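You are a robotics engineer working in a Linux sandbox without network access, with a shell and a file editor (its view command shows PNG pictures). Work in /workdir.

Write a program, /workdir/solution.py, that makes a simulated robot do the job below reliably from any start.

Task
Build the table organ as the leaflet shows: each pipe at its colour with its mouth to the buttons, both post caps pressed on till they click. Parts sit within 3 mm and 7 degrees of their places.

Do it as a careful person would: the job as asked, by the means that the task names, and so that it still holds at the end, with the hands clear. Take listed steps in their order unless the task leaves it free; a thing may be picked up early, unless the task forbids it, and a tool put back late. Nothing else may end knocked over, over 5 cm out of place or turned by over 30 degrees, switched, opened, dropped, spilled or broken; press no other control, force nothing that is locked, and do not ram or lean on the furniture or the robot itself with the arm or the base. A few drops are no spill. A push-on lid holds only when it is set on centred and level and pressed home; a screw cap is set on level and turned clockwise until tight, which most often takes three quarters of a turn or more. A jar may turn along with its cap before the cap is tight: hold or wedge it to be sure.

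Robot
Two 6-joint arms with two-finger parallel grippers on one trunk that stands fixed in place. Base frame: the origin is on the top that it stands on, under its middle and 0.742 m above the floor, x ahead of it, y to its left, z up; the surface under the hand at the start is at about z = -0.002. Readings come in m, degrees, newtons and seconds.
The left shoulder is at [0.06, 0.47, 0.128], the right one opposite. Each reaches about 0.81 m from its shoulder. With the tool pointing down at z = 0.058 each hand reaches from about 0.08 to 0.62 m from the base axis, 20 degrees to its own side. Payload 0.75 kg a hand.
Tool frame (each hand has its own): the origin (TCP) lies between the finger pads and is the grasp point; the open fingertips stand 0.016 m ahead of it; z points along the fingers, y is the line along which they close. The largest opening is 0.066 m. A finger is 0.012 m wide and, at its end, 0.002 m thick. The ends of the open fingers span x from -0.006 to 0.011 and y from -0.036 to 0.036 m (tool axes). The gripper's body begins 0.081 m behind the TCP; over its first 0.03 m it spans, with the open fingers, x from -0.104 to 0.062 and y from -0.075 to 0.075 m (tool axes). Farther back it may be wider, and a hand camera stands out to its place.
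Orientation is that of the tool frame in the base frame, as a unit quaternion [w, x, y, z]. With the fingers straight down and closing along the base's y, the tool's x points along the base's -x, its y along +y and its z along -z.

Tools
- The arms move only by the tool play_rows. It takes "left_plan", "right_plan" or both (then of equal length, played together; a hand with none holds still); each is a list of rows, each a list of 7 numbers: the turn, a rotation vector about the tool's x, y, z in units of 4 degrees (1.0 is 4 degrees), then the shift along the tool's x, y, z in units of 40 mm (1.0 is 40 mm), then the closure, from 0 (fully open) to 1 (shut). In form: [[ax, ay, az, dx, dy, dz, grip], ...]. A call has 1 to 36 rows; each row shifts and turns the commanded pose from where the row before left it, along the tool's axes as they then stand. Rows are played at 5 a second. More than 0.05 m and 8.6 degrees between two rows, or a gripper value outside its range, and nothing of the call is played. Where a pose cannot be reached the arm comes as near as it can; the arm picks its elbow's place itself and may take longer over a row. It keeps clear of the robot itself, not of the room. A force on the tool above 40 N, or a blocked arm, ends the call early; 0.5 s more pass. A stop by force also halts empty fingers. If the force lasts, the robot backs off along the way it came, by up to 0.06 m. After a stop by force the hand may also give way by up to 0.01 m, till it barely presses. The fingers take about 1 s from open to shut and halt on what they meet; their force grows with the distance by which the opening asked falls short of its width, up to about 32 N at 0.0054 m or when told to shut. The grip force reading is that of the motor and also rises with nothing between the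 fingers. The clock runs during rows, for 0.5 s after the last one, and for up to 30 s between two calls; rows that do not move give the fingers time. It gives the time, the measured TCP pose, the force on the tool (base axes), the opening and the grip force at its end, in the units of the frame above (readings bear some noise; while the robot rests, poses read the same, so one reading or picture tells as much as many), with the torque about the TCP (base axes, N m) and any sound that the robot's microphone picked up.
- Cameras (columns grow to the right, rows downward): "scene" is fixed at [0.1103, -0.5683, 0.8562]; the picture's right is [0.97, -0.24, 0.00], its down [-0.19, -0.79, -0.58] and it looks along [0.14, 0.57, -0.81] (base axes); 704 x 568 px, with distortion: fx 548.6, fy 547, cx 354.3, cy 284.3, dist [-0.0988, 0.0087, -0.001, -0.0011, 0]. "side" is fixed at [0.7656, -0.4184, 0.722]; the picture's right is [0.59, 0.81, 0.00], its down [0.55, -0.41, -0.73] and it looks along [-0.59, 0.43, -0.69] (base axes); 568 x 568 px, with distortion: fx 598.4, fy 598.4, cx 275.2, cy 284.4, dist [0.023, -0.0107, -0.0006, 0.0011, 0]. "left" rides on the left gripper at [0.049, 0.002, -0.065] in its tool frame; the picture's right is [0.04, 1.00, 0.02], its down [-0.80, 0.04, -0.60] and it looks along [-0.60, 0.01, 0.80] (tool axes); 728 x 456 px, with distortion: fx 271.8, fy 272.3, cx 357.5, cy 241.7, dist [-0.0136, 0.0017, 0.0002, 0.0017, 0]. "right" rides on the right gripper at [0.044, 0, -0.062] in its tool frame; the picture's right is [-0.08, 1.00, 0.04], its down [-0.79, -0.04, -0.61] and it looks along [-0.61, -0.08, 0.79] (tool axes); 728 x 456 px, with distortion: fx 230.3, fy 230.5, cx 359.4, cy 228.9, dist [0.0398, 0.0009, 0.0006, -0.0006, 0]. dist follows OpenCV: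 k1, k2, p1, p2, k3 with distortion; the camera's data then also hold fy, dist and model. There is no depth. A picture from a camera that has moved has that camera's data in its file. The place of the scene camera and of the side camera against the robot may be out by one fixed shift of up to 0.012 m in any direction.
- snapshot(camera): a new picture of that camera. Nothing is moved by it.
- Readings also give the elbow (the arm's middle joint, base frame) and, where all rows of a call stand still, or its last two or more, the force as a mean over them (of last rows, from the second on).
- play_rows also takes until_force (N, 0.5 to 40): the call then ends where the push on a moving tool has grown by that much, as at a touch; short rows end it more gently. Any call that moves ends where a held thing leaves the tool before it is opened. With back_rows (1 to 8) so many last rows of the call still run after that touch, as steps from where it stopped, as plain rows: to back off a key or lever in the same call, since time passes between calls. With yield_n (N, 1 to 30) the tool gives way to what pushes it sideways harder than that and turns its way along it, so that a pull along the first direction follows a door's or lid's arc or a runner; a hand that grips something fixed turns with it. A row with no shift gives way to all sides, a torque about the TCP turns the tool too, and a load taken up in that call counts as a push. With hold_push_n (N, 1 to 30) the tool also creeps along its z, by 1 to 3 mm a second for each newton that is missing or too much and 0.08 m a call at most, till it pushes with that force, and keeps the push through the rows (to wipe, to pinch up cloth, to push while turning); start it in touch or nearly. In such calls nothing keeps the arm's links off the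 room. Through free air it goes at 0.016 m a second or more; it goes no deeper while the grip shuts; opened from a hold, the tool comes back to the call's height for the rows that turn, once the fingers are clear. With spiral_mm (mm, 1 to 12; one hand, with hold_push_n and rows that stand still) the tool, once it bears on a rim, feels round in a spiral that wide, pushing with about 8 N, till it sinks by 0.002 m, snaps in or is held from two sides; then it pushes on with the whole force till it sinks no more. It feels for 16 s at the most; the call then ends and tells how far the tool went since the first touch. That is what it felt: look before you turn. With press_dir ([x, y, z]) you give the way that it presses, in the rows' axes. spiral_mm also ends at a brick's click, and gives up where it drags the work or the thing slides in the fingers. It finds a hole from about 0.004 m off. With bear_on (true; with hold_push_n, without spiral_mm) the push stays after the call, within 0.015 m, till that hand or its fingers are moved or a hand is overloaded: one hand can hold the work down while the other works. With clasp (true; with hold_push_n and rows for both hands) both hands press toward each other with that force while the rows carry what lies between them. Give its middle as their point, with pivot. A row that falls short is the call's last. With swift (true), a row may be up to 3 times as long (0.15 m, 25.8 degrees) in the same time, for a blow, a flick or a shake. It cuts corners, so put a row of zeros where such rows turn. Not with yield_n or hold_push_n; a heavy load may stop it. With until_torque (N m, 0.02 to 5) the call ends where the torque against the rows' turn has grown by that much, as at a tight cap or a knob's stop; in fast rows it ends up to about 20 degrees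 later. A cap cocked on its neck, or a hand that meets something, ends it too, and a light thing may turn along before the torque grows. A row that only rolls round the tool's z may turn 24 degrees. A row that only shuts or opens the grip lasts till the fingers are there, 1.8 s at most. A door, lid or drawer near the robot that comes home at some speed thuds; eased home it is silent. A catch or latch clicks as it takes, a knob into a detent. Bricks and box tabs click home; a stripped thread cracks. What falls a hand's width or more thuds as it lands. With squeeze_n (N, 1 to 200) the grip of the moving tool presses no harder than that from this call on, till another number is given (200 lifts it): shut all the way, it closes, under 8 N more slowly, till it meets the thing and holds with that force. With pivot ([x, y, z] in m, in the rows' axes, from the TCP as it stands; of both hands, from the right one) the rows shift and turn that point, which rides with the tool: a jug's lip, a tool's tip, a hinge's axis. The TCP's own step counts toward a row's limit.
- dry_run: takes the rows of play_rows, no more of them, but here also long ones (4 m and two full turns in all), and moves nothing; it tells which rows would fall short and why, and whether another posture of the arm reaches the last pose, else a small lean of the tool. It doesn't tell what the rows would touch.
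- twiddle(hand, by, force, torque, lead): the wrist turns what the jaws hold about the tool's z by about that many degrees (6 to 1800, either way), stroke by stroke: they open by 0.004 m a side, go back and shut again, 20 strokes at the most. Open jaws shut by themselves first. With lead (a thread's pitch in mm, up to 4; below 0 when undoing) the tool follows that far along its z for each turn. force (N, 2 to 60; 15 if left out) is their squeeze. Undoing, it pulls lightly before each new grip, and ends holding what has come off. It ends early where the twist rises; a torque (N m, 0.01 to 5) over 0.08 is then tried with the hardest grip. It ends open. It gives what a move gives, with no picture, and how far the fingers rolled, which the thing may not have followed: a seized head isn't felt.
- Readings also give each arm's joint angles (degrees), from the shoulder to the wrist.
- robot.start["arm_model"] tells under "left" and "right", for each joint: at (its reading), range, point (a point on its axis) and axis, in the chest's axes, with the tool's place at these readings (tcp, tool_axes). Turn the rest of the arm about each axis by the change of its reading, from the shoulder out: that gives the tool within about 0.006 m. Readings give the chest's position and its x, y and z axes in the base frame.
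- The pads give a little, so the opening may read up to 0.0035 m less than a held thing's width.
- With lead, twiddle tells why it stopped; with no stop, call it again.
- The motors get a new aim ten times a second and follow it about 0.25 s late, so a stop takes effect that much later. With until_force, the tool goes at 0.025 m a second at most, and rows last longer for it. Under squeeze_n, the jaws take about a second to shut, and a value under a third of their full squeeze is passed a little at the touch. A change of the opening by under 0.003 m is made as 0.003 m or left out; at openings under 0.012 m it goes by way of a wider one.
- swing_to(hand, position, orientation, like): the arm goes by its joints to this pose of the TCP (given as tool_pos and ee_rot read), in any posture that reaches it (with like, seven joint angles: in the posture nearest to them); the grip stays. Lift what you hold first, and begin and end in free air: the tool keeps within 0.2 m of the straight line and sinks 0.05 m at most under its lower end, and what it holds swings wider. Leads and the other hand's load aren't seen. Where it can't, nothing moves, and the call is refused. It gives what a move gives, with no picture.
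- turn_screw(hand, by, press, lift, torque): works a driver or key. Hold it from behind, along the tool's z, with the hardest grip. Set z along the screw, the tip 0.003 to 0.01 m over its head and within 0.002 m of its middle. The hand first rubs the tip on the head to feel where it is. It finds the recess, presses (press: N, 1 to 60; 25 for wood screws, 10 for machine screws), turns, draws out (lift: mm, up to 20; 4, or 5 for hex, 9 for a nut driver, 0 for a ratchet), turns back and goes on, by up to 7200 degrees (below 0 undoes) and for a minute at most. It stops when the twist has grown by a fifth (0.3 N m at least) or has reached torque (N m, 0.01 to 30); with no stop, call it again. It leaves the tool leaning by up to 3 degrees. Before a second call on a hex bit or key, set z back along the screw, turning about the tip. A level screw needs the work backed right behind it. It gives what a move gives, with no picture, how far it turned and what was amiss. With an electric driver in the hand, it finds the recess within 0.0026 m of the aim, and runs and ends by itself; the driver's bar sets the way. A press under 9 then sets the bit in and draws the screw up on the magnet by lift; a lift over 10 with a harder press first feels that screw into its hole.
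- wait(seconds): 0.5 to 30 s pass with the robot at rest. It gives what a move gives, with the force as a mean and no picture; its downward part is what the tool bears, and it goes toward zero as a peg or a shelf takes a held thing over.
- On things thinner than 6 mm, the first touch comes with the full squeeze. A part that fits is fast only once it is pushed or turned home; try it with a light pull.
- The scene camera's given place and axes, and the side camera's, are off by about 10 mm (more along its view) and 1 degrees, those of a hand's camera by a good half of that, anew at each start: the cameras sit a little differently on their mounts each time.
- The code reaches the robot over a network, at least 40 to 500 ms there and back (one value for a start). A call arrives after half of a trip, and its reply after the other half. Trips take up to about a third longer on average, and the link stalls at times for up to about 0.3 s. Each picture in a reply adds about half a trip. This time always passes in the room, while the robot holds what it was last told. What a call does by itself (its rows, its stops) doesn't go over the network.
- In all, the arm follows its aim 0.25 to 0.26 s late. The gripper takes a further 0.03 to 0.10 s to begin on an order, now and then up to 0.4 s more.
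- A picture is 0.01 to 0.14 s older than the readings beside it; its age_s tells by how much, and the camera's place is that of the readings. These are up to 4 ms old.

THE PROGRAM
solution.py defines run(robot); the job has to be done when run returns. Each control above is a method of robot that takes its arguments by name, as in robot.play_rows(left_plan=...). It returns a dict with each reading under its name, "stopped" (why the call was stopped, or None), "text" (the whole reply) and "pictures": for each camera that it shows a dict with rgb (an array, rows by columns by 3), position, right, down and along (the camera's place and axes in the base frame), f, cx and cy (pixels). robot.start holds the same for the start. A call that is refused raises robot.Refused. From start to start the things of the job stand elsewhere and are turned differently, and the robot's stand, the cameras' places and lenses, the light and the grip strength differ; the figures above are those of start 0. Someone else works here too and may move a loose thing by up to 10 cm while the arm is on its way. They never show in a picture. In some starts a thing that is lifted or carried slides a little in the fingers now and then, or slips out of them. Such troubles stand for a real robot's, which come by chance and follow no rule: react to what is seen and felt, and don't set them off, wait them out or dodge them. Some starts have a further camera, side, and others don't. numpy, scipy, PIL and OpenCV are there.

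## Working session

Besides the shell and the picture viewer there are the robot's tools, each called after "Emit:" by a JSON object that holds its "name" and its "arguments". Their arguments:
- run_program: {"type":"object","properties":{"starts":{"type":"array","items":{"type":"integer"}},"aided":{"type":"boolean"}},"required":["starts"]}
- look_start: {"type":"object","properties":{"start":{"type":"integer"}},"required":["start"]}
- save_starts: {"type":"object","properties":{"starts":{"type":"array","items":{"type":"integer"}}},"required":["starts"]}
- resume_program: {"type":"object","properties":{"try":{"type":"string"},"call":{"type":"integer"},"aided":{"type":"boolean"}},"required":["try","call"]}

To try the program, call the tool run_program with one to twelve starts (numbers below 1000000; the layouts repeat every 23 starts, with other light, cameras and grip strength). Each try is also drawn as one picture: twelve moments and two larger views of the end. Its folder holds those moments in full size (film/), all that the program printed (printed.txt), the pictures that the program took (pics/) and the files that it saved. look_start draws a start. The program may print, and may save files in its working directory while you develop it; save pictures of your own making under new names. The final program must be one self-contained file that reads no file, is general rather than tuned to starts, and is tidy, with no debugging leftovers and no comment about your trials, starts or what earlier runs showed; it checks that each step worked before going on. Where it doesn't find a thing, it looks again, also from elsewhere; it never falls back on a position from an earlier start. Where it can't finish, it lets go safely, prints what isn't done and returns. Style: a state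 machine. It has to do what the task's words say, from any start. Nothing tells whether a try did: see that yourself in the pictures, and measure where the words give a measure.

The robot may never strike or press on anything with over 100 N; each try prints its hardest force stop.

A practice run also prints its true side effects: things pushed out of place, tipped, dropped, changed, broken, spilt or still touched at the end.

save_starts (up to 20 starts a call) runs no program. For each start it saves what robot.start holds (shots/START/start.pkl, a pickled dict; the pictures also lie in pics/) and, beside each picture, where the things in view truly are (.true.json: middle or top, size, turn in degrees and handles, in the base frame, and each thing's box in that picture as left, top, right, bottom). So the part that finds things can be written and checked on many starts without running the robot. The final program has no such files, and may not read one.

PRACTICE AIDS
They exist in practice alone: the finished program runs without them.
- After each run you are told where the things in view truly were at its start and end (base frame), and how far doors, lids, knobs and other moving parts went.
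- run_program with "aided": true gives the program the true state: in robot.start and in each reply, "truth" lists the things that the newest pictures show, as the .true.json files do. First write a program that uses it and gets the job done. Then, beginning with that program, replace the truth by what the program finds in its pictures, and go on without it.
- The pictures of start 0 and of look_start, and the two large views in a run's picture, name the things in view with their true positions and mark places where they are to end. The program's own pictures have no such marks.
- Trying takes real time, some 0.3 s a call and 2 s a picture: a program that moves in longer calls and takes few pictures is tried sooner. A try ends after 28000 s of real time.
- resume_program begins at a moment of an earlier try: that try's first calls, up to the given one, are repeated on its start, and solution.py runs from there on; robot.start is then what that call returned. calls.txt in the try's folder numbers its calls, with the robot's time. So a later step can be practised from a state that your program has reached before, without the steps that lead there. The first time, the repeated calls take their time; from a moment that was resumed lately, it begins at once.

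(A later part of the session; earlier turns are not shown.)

Emit:
{"name": "run_program", "arguments": {"starts": [0,1,2,3,4,5,6,7,8,10,15,19], "aided": true}}

```text
start 0: the program ran to its end; ended at 2610 s after 1243 calls; force stops 0; side effects: organ key2 is still touched; picture: runs/018_start0/film.png
truly, at the start (base frame, m): pipe rack middle [0.191, -0.02, 0.017], turned 97.0 degrees; red tipped pipe middle [0.405, -0.258, 0.093], turned 1.0 degrees; organ button middle [0.257, 0.171, 0.023], turned 63.0 degrees; orange tipped pipe middle [0.353, 0.232, 0.085], turned -168.0 degrees; organ button middle [0.293, 0.224, 0.023], turned 120.0 degrees; yellow tipped pipe middle [0.41, -0.309, 0.078], turned -168.0 degrees; organ button middle [0.267, 0.297, 0.023], turned 39.0 degrees; green tipped pipe middle [0.359, 0.181, 0.074], turned 96.0 degrees; organ button middle [0.216, 0.301, 0.023], turned 67.0 degrees; teal tipped pipe middle [0.415, -0.359, 0.068], turned 96.0 degrees; organ button middle [0.323, -0.183, 0.023], turned 158.0 degrees; blue tipped pipe middle [0.343, 0.334, 0.063], turned 96.0 degrees; organ button middle [0.28, -0.235, 0.023], turned -154.0 degrees; purple tipped pipe middle [0.348, 0.283, 0.058], turned 0.0 degrees; organ button middle [0.283, -0.329, 0.023], turned -65.0 degrees; white tipped pipe middle [0.393, -0.178, 0.055], turned 92.0 degrees
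truly, at the end (base frame, m): pipe rack middle [0.344, -0.014, 0.103], turned 97.0 degrees; red tipped pipe middle [0.332, 0.079, 0.124], turned -83.0 degrees; organ button middle [0.27, 0.043, 0.05], turned 23.0 degrees; orange tipped pipe middle [0.335, 0.052, 0.115], turned -83.0 degrees; organ button middle [0.283, 0.066, 0.055], turned 127.0 degrees; yellow tipped pipe middle [0.339, 0.026, 0.109], turned -83.0 degrees; organ button middle [0.274, 0.017, 0.05], turned 164.0 degrees; green tipped pipe middle [0.342, -0.001, 0.105], turned -83.0 degrees; organ button middle [0.278, -0.009, 0.05], turned -139.0 degrees; teal tipped pipe middle [0.346, -0.028, 0.098], turned -83.0 degrees; organ button middle [0.323, -0.183, 0.023], turned 158.0 degrees; blue tipped pipe middle [0.349, -0.054, 0.093], turned -82.0 degrees; organ button middle [0.28, -0.235, 0.023], turned -154.0 degrees; purple tipped pipe middle [0.353, -0.081, 0.088], turned -83.0 degrees; organ button middle [0.283, -0.329, 0.023], turned -65.0 degrees; white tipped pipe middle [0.356, -0.107, 0.086], turned -83.0 degrees
Setback: the cap did not click
Setback: the cap did not click
Setback: the cap did not click
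Setback: the cap did not click
Setback: the cap did not click
Setback: the cap did not click
Setback: the cap did not click
Setback: the cap did not click
Setback: the cap did not click
Setback: the cap did not click
Setback: the right arm was stopped: stopped in row 6 (right hand): the held thing left the tool; the commanded pose is now the measured one
Setback: the white pipe cannot be taken where it is
Setback: the white button was not seen in its place
Setback: the white button was not seen in its place
Setback: the white button could not be made out at its seat
ttr(self.robot, control)(**arguments)
                 ~~~~~~~~~~~~~~~~~~~~~~~~~~~~^^^^^^^^^^^^^
  File "solution.py", line 2175, in call
    if Rec.t>globals().get('TMAX',1e9): raise RuntimeError('time up')
                                        ^^^^^^^^^^^^^^^^^^^^^^^^^^^^^
RuntimeError: time up

start 1: the program ran to its end; ended at 2222 s after 936 calls; force stops 0; side effects: none; picture: runs/018_start1/film.png
truly, at the start (base frame, m): pipe rack middle [0.236, -0.04, 0.018], turned 85.0 degrees; red tipped pipe middle [0.431, -0.404, 0.098], turned -82.0 degrees; organ button middle [0.35, 0.179, 0.024], turned -50.0 degrees; orange tipped pipe middle [0.407, 0.33, 0.089], turned 7.0 degrees; organ button middle [0.27, 0.237, 0.024], turned -169.0 degrees; yellow tipped pipe middle [0.429, -0.35, 0.082], turned 92.0 degrees; organ button middle [0.352, 0.289, 0.024], turned -105.0 degrees; green tipped pipe middle [0.426, -0.242, 0.078], turned -4.0 degrees; organ button middle [0.262, 0.378, 0.017], turned -139.0 degrees; teal tipped pipe middle [0.41, 0.222, 0.071], turned 92.0 degrees; organ button middle [0.364, -0.273, 0.024], turned -137.0 degrees; blue tipped pipe middle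 [0.412, 0.168, 0.066], turned -90.0 degrees; organ button middle [0.365, -0.317, 0.024], turned 141.0 degrees; purple tipped pipe middle [0.408, 0.276, 0.061], turned 92.0 degrees; organ button middle [0.345, -0.355, 0.024], turned -100.0 degrees; white tipped pipe middle [0.427, -0.296, 0.058], turned -92.0 degrees
truly, at the end (base frame, m): pipe rack middle [0.383, -0.039, 0.108], turned 92.0 degrees; red tipped pipe middle [0.379, 0.061, 0.131], turned -88.0 degrees; organ button middle [0.312, 0.029, 0.053], turned -109.0 degrees; orange tipped pipe middle [0.38, 0.032, 0.122], turned -88.0 degrees; organ button middle [0.313, -0.027, 0.053], turned 17.0 degrees; yellow tipped pipe middle [0.381, 0.004, 0.114], turned -88.0 degrees; organ button middle [0.313, 0.001, 0.053], turned 164.0 degrees; green tipped pipe middle [0.383, -0.025, 0.11], turned -88.0 degrees; organ button middle [0.311, 0.058, 0.053], turned -143.0 degrees; teal tipped pipe middle [0.383, -0.052, 0.104], turned -88.0 degrees; organ button middle [0.319, -0.141, 0.053], turned 132.0 degrees; blue tipped pipe middle [0.384, -0.081, 0.098], turned -88.0 degrees; organ button middle [0.316, -0.084, 0.053], turned 82.0 degrees; purple tipped pipe middle [0.386, -0.109, 0.093], turned -88.0 degrees; organ button middle [0.315, -0.056, 0.053], turned 169.0 degrees; white tipped pipe middle [0.387, -0.138, 0.09], turned -88.0 degrees
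Setback: the white button was not seen in its place
The organ is built.

start 2: the program ran to its end; ended at 2601 s after 1107 calls; force stops 0; side effects: the hand isn't clear of organ key2; picture: runs/018_start2/film.png
truly, at the start (base frame, m): pipe rack middle [0.222, -0.031, 0.014], turned 103.0 degrees; red tipped pipe middle [0.467, -0.234, 0.093], turned 103.0 degrees; organ button middle [0.281, 0.217, 0.02], turned -175.0 degrees; orange tipped pipe middle [0.325, 0.364, 0.084], turned 17.0 degrees; organ button middle [0.247, 0.236, 0.02], turned -141.0 degrees; yellow tipped pipe middle [0.337, 0.312, 0.077], turned 10.0 degrees; organ button middle [0.235, 0.288, 0.02], turned -70.0 degrees; green tipped pipe middle [0.362, 0.21, 0.073], turned 109.0 degrees; organ button middle [0.223, 0.339, 0.02], turned -77.0 degrees; teal tipped pipe middle [0.455, -0.183, 0.067], turned -72.0 degrees; organ button middle [0.422, -0.176, 0.02], turned 15.0 degrees; blue tipped pipe middle [0.492, -0.337, 0.061], turned -173.0 degrees; organ button middle [0.405, -0.224, 0.02], turned -154.0 degrees; purple tipped pipe middle [0.48, -0.285, 0.056], turned 14.0 degrees; organ button middle [0.429, -0.278, 0.02], turned 155.0 degrees; white tipped pipe middle [0.35, 0.261, 0.053], turned -73.0 degrees
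truly, at the end (base frame, m): pipe rack middle [0.372, 0.002, 0.103], turned 103.0 degrees; red tipped pipe middle [0.349, 0.097, 0.125], turned -77.0 degrees; organ button middle [0.29, 0.054, 0.048], turned -85.0 degrees; orange tipped pipe middle [0.356, 0.07, 0.116], turned -77.0 degrees; organ button middle [0.303, 0.0, 0.048], turned 8.0 degrees; yellow tipped pipe middle [0.362, 0.043, 0.109], turned -77.0 degrees; organ button middle [0.284, 0.082, 0.048], turned 125.0 degrees; green tipped pipe middle [0.368, 0.016, 0.105], turned -77.0 degrees; organ button middle [0.297, 0.027, 0.048], turned 76.0 degrees; teal tipped pipe middle [0.375, -0.012, 0.098], turned -77.0 degrees; organ button middle [0.329, -0.108, 0.048], turned -75.0 degrees; blue tipped pipe middle [0.382, -0.038, 0.093], turned -77.0 degrees; organ button middle [0.322, -0.081, 0.048], turned 175.0 degrees; purple tipped pipe middle [0.388, -0.065, 0.088], turned -77.0 degrees; organ button middle [0.316, -0.054, 0.048], turned 34.0 degrees; white tipped pipe middle [0.395, -0.092, 0.085], turned -77.0 degrees
Setback: the fingers missed the brass cap
Setback: the white pipe did not go in
ttr(self.robot, control)(**arguments)
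                 ~~~~~~~~~~~~~~~~~~~~~~~~~~~~^^^^^^^^^^^^^
  File "solution.py", line 2175, in call
    if Rec.t>globals().get('TMAX',1e9): raise RuntimeError('time up')
                                        ^^^^^^^^^^^^^^^^^^^^^^^^^^^^^
RuntimeError: time up

start 3: the program ran to its end; ended at 1959 s after 970 calls; force stops 0; side effects: none; picture: runs/018_start3/film.png
truly, at the start (base frame, m): pipe rack middle [0.256, -0.052, 0.01], turned 98.0 degrees; red tipped pipe middle [0.411, 0.294, 0.088], turned 0.0 degrees; organ button middle [0.317, 0.179, 0.016], turned -28.0 degrees; orange tipped pipe middle [0.406, 0.347, 0.08], turned 96.0 degrees; organ button middle [0.377, 0.2, 0.016], turned 41.0 degrees; yellow tipped pipe middle [0.416, 0.242, 0.073], turned 96.0 degrees; organ button middle [0.275, 0.241, 0.016], turned -133.0 degrees; green tipped pipe middle [0.473, -0.315, 0.069], turned -169.0 degrees; organ button middle [0.37, 0.363, 0.016], turned -87.0 degrees; teal tipped pipe middle [0.478, -0.367, 0.062], turned -169.0 degrees; organ button middle [0.38, -0.207, 0.016], turned 111.0 degrees; blue tipped pipe middle [0.468, -0.263, 0.057], turned -78.0 degrees; organ button middle [0.398, -0.286, 0.016], turned 85.0 degrees; purple tipped pipe middle [0.462, -0.21, 0.052], turned -87.0 degrees; organ button middle [0.368, -0.326, 0.016], turned 109.0 degrees; white tipped pipe middle [0.422, 0.19, 0.049], turned 3.0 degrees
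truly, at the end (base frame, m): pipe rack middle [0.409, -0.012, 0.098], turned 97.0 degrees; red tipped pipe middle [0.398, 0.084, 0.12], turned -83.0 degrees; organ button middle [0.334, 0.049, 0.044], turned 17.0 degrees; orange tipped pipe middle [0.401, 0.057, 0.111], turned -83.0 degrees; organ button middle [0.338, 0.022, 0.044], turned 12.0 degrees; yellow tipped pipe middle [0.405, 0.029, 0.104], turned -83.0 degrees; organ button middle [0.342, -0.007, 0.044], turned 108.0 degrees; green tipped pipe middle [0.408, 0.002, 0.1], turned -83.0 degrees; organ button middle [0.332, 0.076, 0.044], turned 4.0 degrees; teal tipped pipe middle [0.411, -0.026, 0.094], turned -83.0 degrees; organ button middle [0.35, -0.089, 0.044], turned 80.0 degrees; blue tipped pipe middle [0.414, -0.053, 0.088], turned -83.0 degrees; organ button middle [0.348, -0.061, 0.044], turned 25.0 degrees; purple tipped pipe middle [0.417, -0.081, 0.083], turned -83.0 degrees; organ button middle [0.344, -0.034, 0.044], turned 50.0 degrees; white tipped pipe middle [0.421, -0.108, 0.081], turned -84.0 degrees
The organ is built.

start 4: the program ran to its end; ended at 2456 s after 1171 calls; force stops 0; side effects: none; picture: runs/018_start4/film.png
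truly, at the start (base frame, m): pipe rack middle [0.23, -0.034, 0.012], turned 102.0 degrees; red tipped pipe middle [0.353, 0.288, 0.089], turned 102.0 degrees; organ button middle [0.308, 0.21, 0.018], turned -56.0 degrees; orange tipped pipe middle [0.462, -0.251, 0.08], turned -84.0 degrees; organ button middle [0.262, 0.216, 0.018], turned -173.0 degrees; yellow tipped pipe middle [0.483, -0.352, 0.074], turned 102.0 degrees; organ button middle [0.295, 0.26, 0.018], turned 78.0 degrees; green tipped pipe middle [0.452, -0.2, 0.07], turned 102.0 degrees; organ button middle [0.272, 0.329, 0.018], turned 119.0 degrees; teal tipped pipe middle [0.343, 0.338, 0.063], turned -163.0 degrees; organ button middle [0.352, -0.197, 0.018], turned 176.0 degrees; blue tipped pipe middle [0.473, -0.302, 0.058], turned 102.0 degrees; organ button middle [0.396, -0.254, 0.018], turned 125.0 degrees; purple tipped pipe middle [0.363, 0.237, 0.053], turned 6.0 degrees; organ button middle [0.429, -0.348, 0.018], turned -34.0 degrees; white tipped pipe middle [0.373, 0.186, 0.05], turned 108.0 degrees
truly, at the end (base frame, m): pipe rack middle [0.379, -0.013, 0.098], turned 102.0 degrees; red tipped pipe middle [0.36, 0.08, 0.12], turned -78.0 degrees; organ button middle [0.306, 0.013, 0.045], turned -86.0 degrees; orange tipped pipe middle [0.364, 0.053, 0.111], turned -78.0 degrees; organ button middle [0.286, 0.066, 0.051], turned -81.0 degrees; yellow tipped pipe middle [0.37, 0.027, 0.105], turned 102.0 degrees; organ button middle [0.312, -0.014, 0.045], turned -67.0 degrees; green tipped pipe middle [0.376, 0.0, 0.101], turned -78.0 degrees; organ button middle [0.301, 0.04, 0.045], turned -119.0 degrees; teal tipped pipe middle [0.382, -0.027, 0.094], turned -78.0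 degrees; organ button middle [0.334, -0.121, 0.045], turned 176.0 degrees; blue tipped pipe middle [0.388, -0.053, 0.089], turned -78.0 degrees; organ button middle [0.317, -0.04, 0.045], turned 94.0 degrees; purple tipped pipe middle [0.394, -0.08, 0.084], turned -78.0 degrees; organ button middle [0.323, -0.067, 0.045], turned 85.0 degrees; white tipped pipe middle [0.399, -0.107, 0.081], turned -78.0 degrees
Setback: no free way for the right arm
Setback: no free way for the right arm
Setback: the white button was not seen in its place
Setback: the white button was not seen in its place
Setback: the white button was not seen in its place
Setback: the white button was not seen in its place
Setback: the white button was not seen in its place
The organ is built.

start 5: the program ran to its end; ended at 2570 s after 1126 calls; force stops 0; side effects: none; picture: runs/018_start5/film.png
truly, at the start (base frame, m): pipe rack middle [0.232, -0.058, 0.01], turned 104.0 degrees; red tipped pipe middle [0.447, -0.267, 0.091], turned -169.0 degrees; organ button middle [0.327, 0.175, 0.017], turned -124.0 degrees; orange tipped pipe middle [0.383, 0.195, 0.082], turned -76.0 degrees; organ button middle [0.293, 0.23, 0.017], turned 92.0 degrees; yellow tipped pipe middle [0.462, -0.374, 0.075], turned -88.0 degrees; organ button middle [0.308, 0.273, 0.017], turned 72.0 degrees; green tipped pipe middle [0.361, 0.355, 0.07], turned 14.0 degrees; organ button middle [0.309, 0.311, 0.017], turned -67.0 degrees; teal tipped pipe middle [0.369, 0.302, 0.064], turned -76.0 degrees; organ button middle [0.372, -0.202, 0.017], turned 137.0 degrees; blue tipped pipe middle [0.376, 0.249, 0.058], turned 12.0 degrees; organ button middle [0.34, -0.281, 0.017], turned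 156.0 degrees; purple tipped pipe middle [0.454, -0.32, 0.053], turned 98.0 degrees; organ button middle [0.392, -0.282, 0.017], turned -101.0 degrees; white tipped pipe middle [0.44, -0.213, 0.05], turned 104.0 degrees
truly, at the end (base frame, m): pipe rack middle [0.377, -0.013, 0.101], turned -82.0 degrees; red tipped pipe middle [0.363, 0.085, 0.123], turned -82.0 degrees; organ button middle [0.296, 0.075, 0.045], turned -64.0 degrees; orange tipped pipe middle [0.367, 0.057, 0.114], turned -82.0 degrees; organ button middle [0.307, -0.009, 0.045], turned 63.0 degrees; yellow tipped pipe middle [0.371, 0.029, 0.107], turned -82.0 degrees; organ button middle [0.303, 0.019, 0.045], turned -17.0 degrees; green tipped pipe middle [0.375, 0.001, 0.103], turned -82.0 degrees; organ button middle [0.3, 0.047, 0.045], turned 172.0 degrees; teal tipped pipe middle [0.379, -0.028, 0.096], turned -82.0 degrees; organ button middle [0.311, -0.038, 0.045], turned 79.0 degrees; blue tipped pipe middle [0.383, -0.055, 0.091], turned -82.0 degrees; organ button middle [0.323, -0.121, 0.045], turned 71.0 degrees; purple tipped pipe middle [0.387, -0.084, 0.085], turned -82.0 degrees; organ button middle [0.319, -0.094, 0.045], turned 42.0 degrees; white tipped pipe middle [0.391, -0.112, 0.083], turned -82.0 degrees
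Setback: the fingers missed the brass cap
Setback: the teal pipe did not go in
Setback: the white button was not seen in its place
Setback: the white button cannot be taken where it is
Setback: the white button did not go in
Setback: the white button was not seen in its place
The organ is built.

start 6: the program ran to its end; ended at 2603 s after 1141 calls; force stops 0; side effects: organ key8 is still touched; picture: runs/018_start6/film.png
truly, at the start (base frame, m): pipe rack middle [0.277, 0.08, 0.017], turned 96.0 degrees; red tipped pipe middle [0.431, 0.381, 0.096], turned 95.0 degrees; organ button middle [0.406, 0.249, 0.023], turned -105.0 degrees; orange tipped pipe middle [0.441, 0.276, 0.087], turned -177.0 degrees; organ button middle [0.314, 0.305, 0.023], turned -159.0 degrees; yellow tipped pipe middle [0.489, -0.233, 0.08], turned 95.0 degrees; organ button middle [0.282, 0.327, 0.023], turned -177.0 degrees; green tipped pipe middle [0.427, 0.434, 0.076], turned 101.0 degrees; organ button middle [0.343, 0.455, 0.023], turned 149.0 degrees; teal tipped pipe middle [0.484, -0.18, 0.069], turned -177.0 degrees; organ button middle [0.416, -0.108, 0.023], turned -50.0 degrees; blue tipped pipe middle [0.436, 0.329, 0.064], turned 95.0 degrees; organ button middle [0.347, -0.209, 0.023], turned 179.0 degrees; purple tipped pipe middle [0.494, -0.286, 0.059], turned 101.0 degrees; organ button middle [0.402, -0.237, 0.023], turned 101.0 degrees; white tipped pipe middle [0.479, -0.127, 0.056], turned 95.0 degrees
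truly, at the end (base frame, m): pipe rack middle [0.431, 0.072, 0.105], turned -84.0 degrees; red tipped pipe middle [0.422, 0.17, 0.128], turned -84.0 degrees; organ button middle [0.354, 0.163, 0.051], turned -44.0 degrees; orange tipped pipe middle [0.424, 0.142, 0.119], turned -84.0 degrees; organ button middle [0.36, 0.107, 0.051], turned 110.0 degrees; yellow tipped pipe middle [0.427, 0.114, 0.112], turned -84.0 degrees; organ button middle [0.362, 0.079, 0.051], turned 63.0 degrees; green tipped pipe middle [0.43, 0.086, 0.108], turned -84.0 degrees; organ button middle [0.357, 0.134, 0.051], turned -150.0 degrees; teal tipped pipe middle [0.433, 0.058, 0.101], turned -84.0 degrees; organ button middle [0.416, -0.108, 0.023], turned -50.0 degrees; blue tipped pipe middle [0.436, 0.031, 0.096], turned -85.0 degrees; organ button middle [0.366, 0.051, 0.051], turned 120.0 degrees; purple tipped pipe middle [0.438, 0.003, 0.09], turned -84.0 degrees; organ button middle [0.368, 0.024, 0.051], turned 41.0 degrees; white tipped pipe middle [0.441, -0.025, 0.088], turned -84.0 degrees
Setback: the brass cap was not seen in its place
Setback: the brass cap did not go in
Setback: the white button was not seen in its place
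Setback: the white button was not seen in its place
Setback: the white button was not seen in its place
Setback: the white button was not seen in its place
Setback: the white button was not seen in its place
Setback: the white button was not seen in its place
Setback: the white button cannot be taken where it is
Setback: the white button cannot be taken where it is
Setback: the white button cannot be taken where it is
Setback: the white button cannot be taken where it is
Setback: the white button cannot be taken where it is
Setback: the white button cannot be taken where it is
Setback: the white button cannot be taken where it is
Setback: the white button cannot be taken where it is
Setback: the white button cannot be taken where it is
Setback: the white button cannot be taken where it is
Setback: the white button cannot be taken where it is
Setback: the white button was not seen in its place
Setback: the white button was not seen in its place
Setback: the white button cannot be taken where it is
Setback: the white button cannot be taken where it is
ttr(self.robot, control)(**arguments)
                 ~~~~~~~~~~~~~~~~~~~~~~~~~~~~^^^^^^^^^^^^^
  File "solution.py", line 2175, in call
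    if Rec.t>globals().get('TMAX',1e9): raise RuntimeError('time up')
                                        ^^^^^^^^^^^^^^^^^^^^^^^^^^^^^
RuntimeError: time up

start 7: the program ran to its end; ended at 2601 s after 1201 calls; force stops 0; side effects: organ finial2 is still touched; picture: runs/018_start7/film.png
truly, at the start (base frame, m): pipe rack middle [0.242, 0.017, 0.011], turned 91.0 degrees; red tipped pipe middle [0.437, -0.248, 0.092], turned -88.0 degrees; organ button middle [0.34, 0.207, 0.017], turned 155.0 degrees; orange tipped pipe middle [0.42, 0.274, 0.083], turned -82.0 degrees; organ button middle [0.361, 0.25, 0.017], turned -124.0 degrees; yellow tipped pipe middle [0.422, 0.219, 0.075], turned -178.0 degrees; organ button middle [0.31, 0.324, 0.017], turned -147.0 degrees; green tipped pipe middle [0.441, -0.356, 0.071], turned 8.0 degrees; organ button middle [0.311, 0.419, 0.017], turned 60.0 degrees; teal tipped pipe middle [0.439, -0.302, 0.065], turned 92.0 degrees; organ button middle [0.346, -0.194, 0.017], turned -171.0 degrees; blue tipped pipe middle [0.436, -0.194, 0.059], turned -93.0 degrees; organ button middle [0.376, -0.263, 0.017], turned -89.0 degrees; purple tipped pipe middle [0.419, 0.328, 0.054], turned 176.0 degrees; organ button middle [0.362, -0.297, 0.017], turned 86.0 degrees; white tipped pipe middle [0.417, 0.382, 0.051], turned 92.0 degrees
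truly, at the end (base frame, m): pipe rack middle [0.387, 0.009, 0.102], turned 91.0 degrees; red tipped pipe middle [0.386, 0.109, 0.124], turned -89.0 degrees; organ button middle [0.317, 0.05, 0.046], turned -114.0 degrees; orange tipped pipe middle [0.386, 0.08, 0.115], turned -89.0 degrees; organ button middle [0.317, 0.107, 0.046], turned -145.0 degrees; yellow tipped pipe middle [0.386, 0.052, 0.108], turned -89.0 degrees; organ button middle [0.318, 0.021, 0.046], turned 64.0 degrees; green tipped pipe middle [0.387, 0.023, 0.104], turned -89.0 degrees; organ button middle [0.317, 0.079, 0.046], turned -89.0 degrees; teal tipped pipe middle [0.387, -0.005, 0.097], turned -89.0 degrees; organ button middle [0.321, -0.092, 0.046], turned 130.0 degrees; blue tipped pipe middle [0.388, -0.034, 0.092], turned -89.0 degrees; organ button middle [0.319, -0.036, 0.046], turned -151.0 degrees; purple tipped pipe middle [0.389, -0.062, 0.086], turned -89.0 degrees; organ button middle [0.319, -0.007, 0.046], turned -4.0 degrees; white tipped pipe middle [0.389, -0.092, 0.084], turned -89.0 degrees
Setback: the cap did not click
Setback: the cap did not click
Setback: the cap did not click
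Setback: the cap did not click
Setback: the cap did not click
Setback: the cap did not click
Setback: the white button was not seen in its place
Setback: the white button has shifted in the fingers
Setback: the white button has shifted in the fingers
Setback: the white button did not go in
Setback: the brass cap has shifted in the fingers
.robot.snapshot(camera=camera)["pictures"][camera]
           ~~~~~~~~~~~~~~~~~~~^^^^^^^^^^^^^^^
  File "solution.py", line 2175, in call
    if Rec.t>globals().get('TMAX',1e9): raise RuntimeError('time up')
                                        ^^^^^^^^^^^^^^^^^^^^^^^^^^^^^
RuntimeError: time up

start 8: the program ran to its end; ended at 834 s after 407 calls; force stops 0; side effects: organ finial2 is still touched; picture: runs/018_start8/film.png
truly, at the start (base frame, m): pipe rack middle [0.258, 0.084, 0.017], turned 94.0 degrees; red tipped pipe middle [0.464, -0.156, 0.095], turned -86.0 degrees; organ button middle [0.38, 0.305, 0.023], turned 168.0 degrees; orange tipped pipe middle [0.429, 0.4, 0.086], turned -88.0 degrees; organ button middle [0.345, 0.36, 0.023], turned 28.0 degrees; yellow tipped pipe middle [0.436, 0.295, 0.079], turned 94.0 degrees; organ button middle [0.324, 0.393, 0.023], turned 2.0 degrees; green tipped pipe middle [0.426, 0.452, 0.076], turned 94.0 degrees; organ button middle [0.305, 0.515, 0.016], turned 164.0 degrees; teal tipped pipe middle [0.471, -0.26, 0.069], turned 94.0 degrees; organ button middle [0.373, -0.09, 0.023], turned -7.0 degrees; blue tipped pipe middle [0.432, 0.348, 0.064], turned 178.0 degrees; organ button middle [0.425, -0.159, 0.023], turned -154.0 degrees; purple tipped pipe middle [0.468, -0.208, 0.058], turned 94.0 degrees; organ button middle [0.332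, -0.211, 0.023], turned -143.0 degrees; white tipped pipe middle [0.461, -0.103, 0.056], turned 94.0 degrees
truly, at the end (base frame, m): pipe rack middle [0.417, 0.09, 0.105], turned -88.0 degrees; red tipped pipe middle [0.464, -0.155, 0.095], turned -86.0 degrees; organ button middle [0.38, 0.305, 0.023], turned 168.0 degrees; orange tipped pipe middle [0.429, 0.4, 0.086], turned -88.0 degrees; organ button middle [0.345, 0.36, 0.023], turned 28.0 degrees; yellow tipped pipe middle [0.436, 0.296, 0.079], turned 94.0 degrees; organ button middle [0.324, 0.393, 0.023], turned 2.0 degrees; green tipped pipe middle [0.425, 0.452, 0.076], turned 94.0 degrees; organ button middle [0.305, 0.515, 0.016], turned 164.0 degrees; teal tipped pipe middle [0.471, -0.26, 0.069], turned 94.0 degrees; organ button middle [0.373, -0.09, 0.023], turned -7.0 degrees; blue tipped pipe middle [0.432, 0.348, 0.064], turned 178.0 degrees; organ button middle [0.425, -0.159, 0.023], turned -154.0 degrees; purple tipped pipe middle [0.468, -0.208, 0.058], turned 94.0 degrees; organ button middle [0.332, -0.211, 0.023], turned -143.0 degrees; white tipped pipe middle [0.461, -0.103, 0.056], turned 94.0 degrees
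Setback: the brass cap was not seen in its place
Setback: the cap did not click
Setback: the cap did not click
Setback: the brass cap did not go in
Setback: the cap did not click
Setback: the brass cap has shifted in the fingers
Not done: right cap, green pipe, yellow pipe, orange pipe, red pipe, teal pipe, blue pipe, purple pipe, white pipe, button 4, button 3, button 2, button 1, button 5, button 6, button 7, button 8

start 10: the program ran to its end; ended at 2238 s after 1065 calls; force stops 0; side effects: none; picture: runs/018_start10/film.png
truly, at the start (base frame, m): pipe rack middle [0.248, -0.045, 0.016], turned 92.0 degrees; red tipped pipe middle [0.447, -0.293, 0.095], turned 93.0 degrees; organ button middle [0.314, 0.154, 0.023], turned 89.0 degrees; orange tipped pipe middle [0.413, 0.265, 0.086], turned 2.0 degrees; organ button middle [0.259, 0.205, 0.023], turned 8.0 degrees; yellow tipped pipe middle [0.416, 0.213, 0.079], turned -175.0 degrees; organ button middle [0.379, 0.246, 0.023], turned -166.0 degrees; green tipped pipe middle [0.419, 0.16, 0.075], turned 88.0 degrees; organ button middle [0.375, 0.325, 0.023], turned -175.0 degrees; teal tipped pipe middle [0.444, -0.241, 0.069], turned 93.0 degrees; organ button middle [0.364, -0.265, 0.023], turned 149.0 degrees; blue tipped pipe middle [0.454, -0.398, 0.063], turned 93.0 degrees; organ button middle [0.342, -0.3, 0.023], turned -114.0 degrees; purple tipped pipe middle [0.41, 0.318, 0.058], turned 9.0 degrees; organ button middle [0.382, -0.298, 0.023], turned 132.0 degrees; white tipped pipe middle [0.45, -0.346, 0.055], turned 99.0 degrees
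truly, at the end (base frame, m): pipe rack middle [0.397, -0.041, 0.104], turned 94.0 degrees; red tipped pipe middle [0.391, 0.056, 0.126], turned -86.0 degrees; organ button middle [0.328, -0.005, 0.05], turned 178.0 degrees; orange tipped pipe middle [0.392, 0.027, 0.118], turned -86.0 degrees; organ button middle [0.33, -0.033, 0.05], turned -165.0 degrees; yellow tipped pipe middle [0.395, 0.0, 0.111], turned -86.0 degrees; organ button middle [0.324, 0.051, 0.05], turned 128.0 degrees; green tipped pipe middle [0.396, -0.028, 0.107], turned -86.0 degrees; organ button middle [0.326, 0.023, 0.05], turned 127.0 degrees; teal tipped pipe middle [0.398, -0.055, 0.1], turned -86.0 degrees; organ button middle [0.336, -0.115, 0.05], turned 89.0 degrees; blue tipped pipe middle [0.4, -0.083, 0.095], turned -86.0 degrees; organ button middle [0.332, -0.06, 0.05], turned 36.0 degrees; purple tipped pipe middle [0.403, -0.11, 0.09], turned -86.0 degrees; organ button middle [0.334, -0.087, 0.05], turned 105.0 degrees; white tipped pipe middle [0.405, -0.138, 0.087], turned -86.0 degrees
Setback: the white button was not seen in its place
Setback: the white button was not seen in its place
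The organ is built.

start 15: the program ran to its end; ended at 2368 s after 991 calls; force stops 0; side effects: none; picture: runs/018_start15/film.png
truly, at the start (base frame, m): pipe rack middle [0.252, -0.045, 0.011], turned 86.0 degrees; red tipped pipe middle [0.421, -0.303, 0.087], turned 1.0 degrees; organ button middle [0.369, 0.169, 0.017], turned 57.0 degrees; orange tipped pipe middle [0.415, -0.405, 0.078], turned 86.0 degrees; organ button middle [0.42, 0.214, 0.017], turned -42.0 degrees; yellow tipped pipe middle [0.451, 0.137, 0.072], turned 86.0 degrees; organ button middle [0.356, 0.246, 0.017], turned -94.0 degrees; green tipped pipe middle [0.458, 0.239, 0.068], turned 86.0 degrees; organ button middle [0.318, 0.322, 0.017], turned 37.0 degrees; teal tipped pipe middle [0.418, -0.354, 0.061], turned -2.0 degrees; organ button middle [0.349, -0.245, 0.017], turned 81.0 degrees; blue tipped pipe middle [0.454, 0.188, 0.056], turned 86.0 degrees; organ button middle [0.384, -0.286, 0.017], turned -145.0 degrees; purple tipped pipe middle [0.461, 0.29, 0.051], turned 179.0 degrees; organ button middle [0.36, -0.368, 0.017], turned 23.0 degrees; white tipped pipe middle [0.425, -0.252, 0.049], turned 2.0 degrees
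truly, at the end (base frame, m): pipe rack middle [0.404, -0.055, 0.096], turned 86.0 degrees; red tipped pipe middle [0.411, 0.039, 0.118], turned -94.0 degrees; organ button middle [0.34, -0.036, 0.044], turned 142.0 degrees; orange tipped pipe middle [0.409, 0.013, 0.109], turned -94.0 degrees; organ button middle [0.342, -0.009, 0.044], turned -98.0 degrees; yellow tipped pipe middle [0.407, -0.014, 0.102], turned -94.0 degrees; organ button middle [0.344, 0.017, 0.044], turned -98.0 degrees; green tipped pipe middle [0.405, -0.041, 0.098], turned -94.0 degrees; organ button middle [0.346, 0.044, 0.044], turned -110.0 degrees; teal tipped pipe middle [0.403, -0.068, 0.092], turned -94.0 degrees; organ button middle [0.336, -0.091, 0.044], turned 22.0 degrees; blue tipped pipe middle [0.401, -0.095, 0.087], turned -94.0 degrees; organ button middle [0.335, -0.117, 0.044], turned 96.0 degrees; purple tipped pipe middle [0.4, -0.121, 0.082], turned -94.0 degrees; organ button middle [0.338, -0.063, 0.044], turned 142.0 degrees; white tipped pipe middle [0.398, -0.149, 0.079], turned -94.0 degrees
Setback: the brass cap was not seen in its place
Setback: the white button was not seen in its place
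The organ is built.

start 19: the simulator could not run this start; take another
```

```bash
cd /workdir; ls; wc -l src/*; ls runs 2>/dev/null | tail -20
```

```text
build.py
dev
exp
lg
lib.py
mont.py
pics
py
runs
shots
solution.py
src
start0
tmp
   160 src/10_geometry.py
   329 src/20_arm.py
   344 src/30_kit.py
    69 src/40_paths.py
   174 src/50_view.py
   115 src/55_calibration.py
    75 src/60_fit.py
   167 src/65_find.py
    97 src/70_crew.py
   174 src/75_plan.py
   185 src/80_hands.py
   242 src/90_job.py
  2131 total
015_start6
016_start15
016_start19
016_start2
016_start3
016_start6
016_start9
017_start3
018_start0
018_start1
018_start10
018_start15
018_start19
018_start2
018_start3
018_start4
018_start5
018_start6
018_start7
018_start8
```

```bash
cd /workdir; cat src/90_job.py
```

```text
# ---------------------------------------------------------------- the job, as a state machine

class Builder(Hands):
    """Each state does one step, checks it, and returns the state that follows."""

    PATIENCE = 60  # steps after which a seat is put off, and after as many again given up
    LET_GO = {"rack": 4, "cap": 4, "pipe": 5, "button": 7}  # how far over its place a part is safely in

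    def __init__(self, robot):
        super().__init__(robot)
        self.seats, self.seat, self.part = [], None, None
        self.goal = self.taker = self.last_seen = None
        self.setbacks, self.reviews = 0, 0

    def work(self):
        state = self.calibrate
        while state:
            try:
                state = state()
            except Setback as setback:
                print("Setback:", setback)
                self.setbacks += 1
                state = self.recover if self.setbacks < (150 if self.seats else 4) else self.finish

    def calibrate(self):
        scene = self.scene
        for arm in self.arms:
            self.park(scene.other(arm))
            if not self.find_chest(arm):
                raise Setback("the wind chest was not found")
            self.study_chest(arm, 5, (220, 270))
            self.study_chest(arm, 6, (140, 190))
        scene.furnish()
        self.seats, self.last_seen = kit_seats(scene, self.calibration.order), scene.at(0, 0, 0)
        return self.survey

    def survey(self):
        """Looks over the work place for all the parts."""
        scene, views = self.scene, []
        for stations, arms in ((self.STATIONS[:5], self.arms[::-1]), (self.STATIONS[5:], self.arms)):
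            if all(part.place is not None for part in scene.parts):
                break
            for arm in arms:
                self.park(scene.other(arm))
                views += [view for station in stations for view in self.scan(arm, station)]
            for kinds, upright in ((("rack", "pipe", "button"), True), (("pipe", "cap"), False)):
                for part in scene.parts:
                    if part.place is None and part.kind in kinds:
                        self.spot(part, views, upright)
        scene.surveyed = True
        return self.choose

    def choose(self):
        """Takes the next empty seat and the part for it."""
        seats = self.seats if self.seats[0].part else self.seats[:1]
        waiting = [seat for seat in seats if not seat.part and seat.steps < 2 * self.PATIENCE]
        seat = min(waiting, key=lambda seat: seat.steps // self.PATIENCE, default=None)
        if self.part and self.part.carrier:
            return self.plan if seat is self.seat else self.put_aside
        if not seat:
            return self.review
        side = np.sign(carry(inverse(self.scene.chest), seat.frame[:3, 3])[1])
        store = self.scene.at(-120, side * 300, 0)
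        loose = [part for part in self.scene.parts if not part.seat and part.kind == seat.kind
                 and (seat.kind != "pipe" or part.name == seat.name)]
        self.seat, self.part = seat, min(loose, key=lambda part: 400 if part.place is None else norm(part.middle - store))
        self.last_seen = store if self.part.hinge is None else self.last_seen
        seat.steps += 1
        return self.find if self.part.place is None else self.pick

    def find(self):
        self.seat.steps += 6
        self.search(self.part, self.last_seen)
        return self.choose

    def lose(self, part):
        self.last_seen = part.middle
        part.pass_to(None)
        part.place = None

    def pick(self):
        part = self.part
        if part.kind == "pipe":
            self.seek_mouth(part, 0.35)
            part.heed_votes()
        if part.round:
            part.pose = levelled(part.pose, self.scene.chest)
        for part.slack in SLACKS:
            with suppress(NoWay):
                grasp, before = Planner(self.scene, part, self.seat).chain()[0][0], part.pose
                break
        else:
            raise NoWay(f"the {part.name} cannot be taken where it is")
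        if not self.confirm(part, self.approach(grasp, part)):
            raise Setback(f"the {part.name} was not seen in its place")
        change = twist_of(inverse(before @ grasp.tool) @ part.pose @ grasp.tool)
        if norm(change[:3]) > 12 or norm(change[3:]) > 15 * DEG:
            return self.choose
        lift = max(self.scene.lift(part), 35)
        self.take(grasp, part)
        grasp.arm.line(pose(lift * Z) @ grasp.arm.tool)
        return self.plan

    def plan(self):
        """Decides from how the part lies in the fingers whether it can be set or needs another grasp."""
        part = self.part
        self.seat.steps += 1
        self.view_in_hand(part)
        part.heed_votes()
        planner = Planner(self.scene, part, self.seat)
        (held, _), *onward = planner.chain()
        if not onward:
            self.goal = planner.setting(held)[1]
            return self.present
        self.taker, change = onward[0]
        self.goal = change(held, self.taker)[1]
        return self.hand_over if change == planner.meeting else self.lay_down

    def tool_for(self, height):
        """The tool pose that brings the part this high over its goal."""
        return pose(height * Z) @ self.goal @ inverse(self.part.place)

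    def hand_over(self):
        part, giver = self.part, self.part.carrier
        self.go(giver, giver.posture(self.tool_for(0)))
        self.view_in_hand(part)
        fit = self.sight(part, self.approach(self.taker, part), part.pose @ self.taker.tool, leeway(3, 1.5))
        if fit.support > 0.4:
            part.pose = fit.pose
        self.take(self.taker, part)
        self.withdraw(giver, part)
        return self.choose

    def put_aside(self):
        held = Grasp(self.part.carrier, self.part, inverse(self.part.place))
        self.goal = Planner(self.scene, self.part, self.seat).resting(held, held)[1]
        return self.finish if self.goal is None else self.lay_down

    def lay_down(self):
        part, arm = self.part, self.part.carrier
        self.go(arm, arm.posture(self.tool_for(35)))
        arm.line(self.tool_for(9), 8)
        arm.line(self.tool_for(-2), 4, free=False)
        part.pass_to(None)
        part.pose = self.goal
        self.withdraw(arm, part)
        return self.choose

    def present(self):
        """Holds the part over its seat and brings the other hand's camera to watch."""
        part, seat, arm = self.part, self.seat, self.part.carrier
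        self.go(arm, arm.posture(self.tool_for(seat.clear)))
        tools = [self.tool_for(0) @ pose(-30 * Z), self.tool_for(0), self.tool_for(seat.entry)]
        avoid = [solid for tool in tools for solid in arm.solids(arm.posture(tool), part.opening)]
        self.view_in_hand(part, seat.landmark)
        if part.kind == "pipe":
            known = self.seek_mouth(part, 1.0)
            if part.heed_votes() or not known and seat.steps < 10:
                return self.choose
        for view in self.watch(self.scene.other(arm), seat, part, avoid):
            self.measure(part, view, seat.landmark)
        return self.lower

    def lower(self):
        """Lines the part up and feels it into its seat; where it stops short, it is set straight."""
        part, seat, arm = self.part, self.seat, self.part.carrier
        planned = self.tool_for(0)
        for _ in range(4):
            seat.steps += 1
            if norm(twist_of(inverse(planned) @ self.tool_for(0)) / leeway(14, 12)) > 1:
                raise Setback(f"the {part.name} has shifted in the fingers")
            if seat.height(part) > seat.entry - 4 or part.kind != "pipe":
                arm.line(self.tool_for(seat.entry + 11), 6)
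                self.gauge(part, seat)
                heights = seat.entry + np.array([6, 2.5, -3])
            else:
                heights = seat.height(part) + np.array([6, 2, -3])
            for height in heights:
                arm.line(self.tool_for(height), 2, free=height > seat.entry)
            arm.feel()
            self.gauge(part, seat)
            if seat.takes(part, self.LET_GO[part.kind]):
                return self.press_home if part.kind == "cap" else self.release
        raise Setback(f"the {part.name} did not go in")

    def press_home(self):
        if not self.part.carrier.press(33):
            raise Setback("the cap did not click")
        return self.release

    def release(self):
        part, seat, arm = self.part, self.seat, self.part.carrier
        part.pass_to(None)
        self.withdraw(arm, part)
        if not self.verify(seat, part, [self.snap(each) for each in self.arms]):
            raise Setback(f"the {part.name} does not sit in its place")
        part.seat, seat.part = seat, part
        return self.choose

    def recover(self):
        """Frees the hands after a setback and makes sure where the part is."""
        self.link.call("wait", seconds=1.0)
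        part = self.part
        if not part:
            return self.survey if self.seats else self.calibrate
        self.seat.steps += 2
        if part.carrier and not self.holds(part.carrier, part):
            self.lose(part)
        for arm in self.arms:
            with suppress(NoWay):
                if arm.load and self.scene.lift(part):
                    arm.line(pose(self.scene.lift(part) * Z) @ arm.tool, 6)
                elif not arm.load and arm.grip > 0:
                    arm.set_fingers(part.opening)
                    arm.line(arm.tool @ pose(-25 * Z))
        if part.place is not None and not (part.carrier or part.seat or self.still_there(part)):
            self.lose(part)
        return self.find if part.place is None and self.seat.steps < self.PATIENCE else self.choose

    def review(self):
        """Looks whether pipes and buttons still sit in their places."""
        self.reviews += 1
        for arm in self.arms if self.reviews < 3 else ():
            self.park(self.scene.other(arm))
            views = [view for station in self.FRONT_STATIONS for view in self.scan(arm, station)]
            for seat in self.seats[3:]:
                part = seat.part
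                if part and self.free_arm(seat.frame[:3, 3]) is arm and not self.verify(seat, part, views):
                    self.seat, self.part, seat.part, part.seat = seat, part, None, None
                    raise Setback(f"the {part.name} has left its place")
        return self.finish

    def finish(self):
        for arm in self.arms:
            with suppress(Setback):
                self.park(arm)
        undone = [seat.name for seat in self.seats if not seat.part] if self.seats else ["all"]
        print("Not done: " + ", ".join(undone) if undone else "The organ is built.")


def run(robot):
    Builder(robot).work()
```

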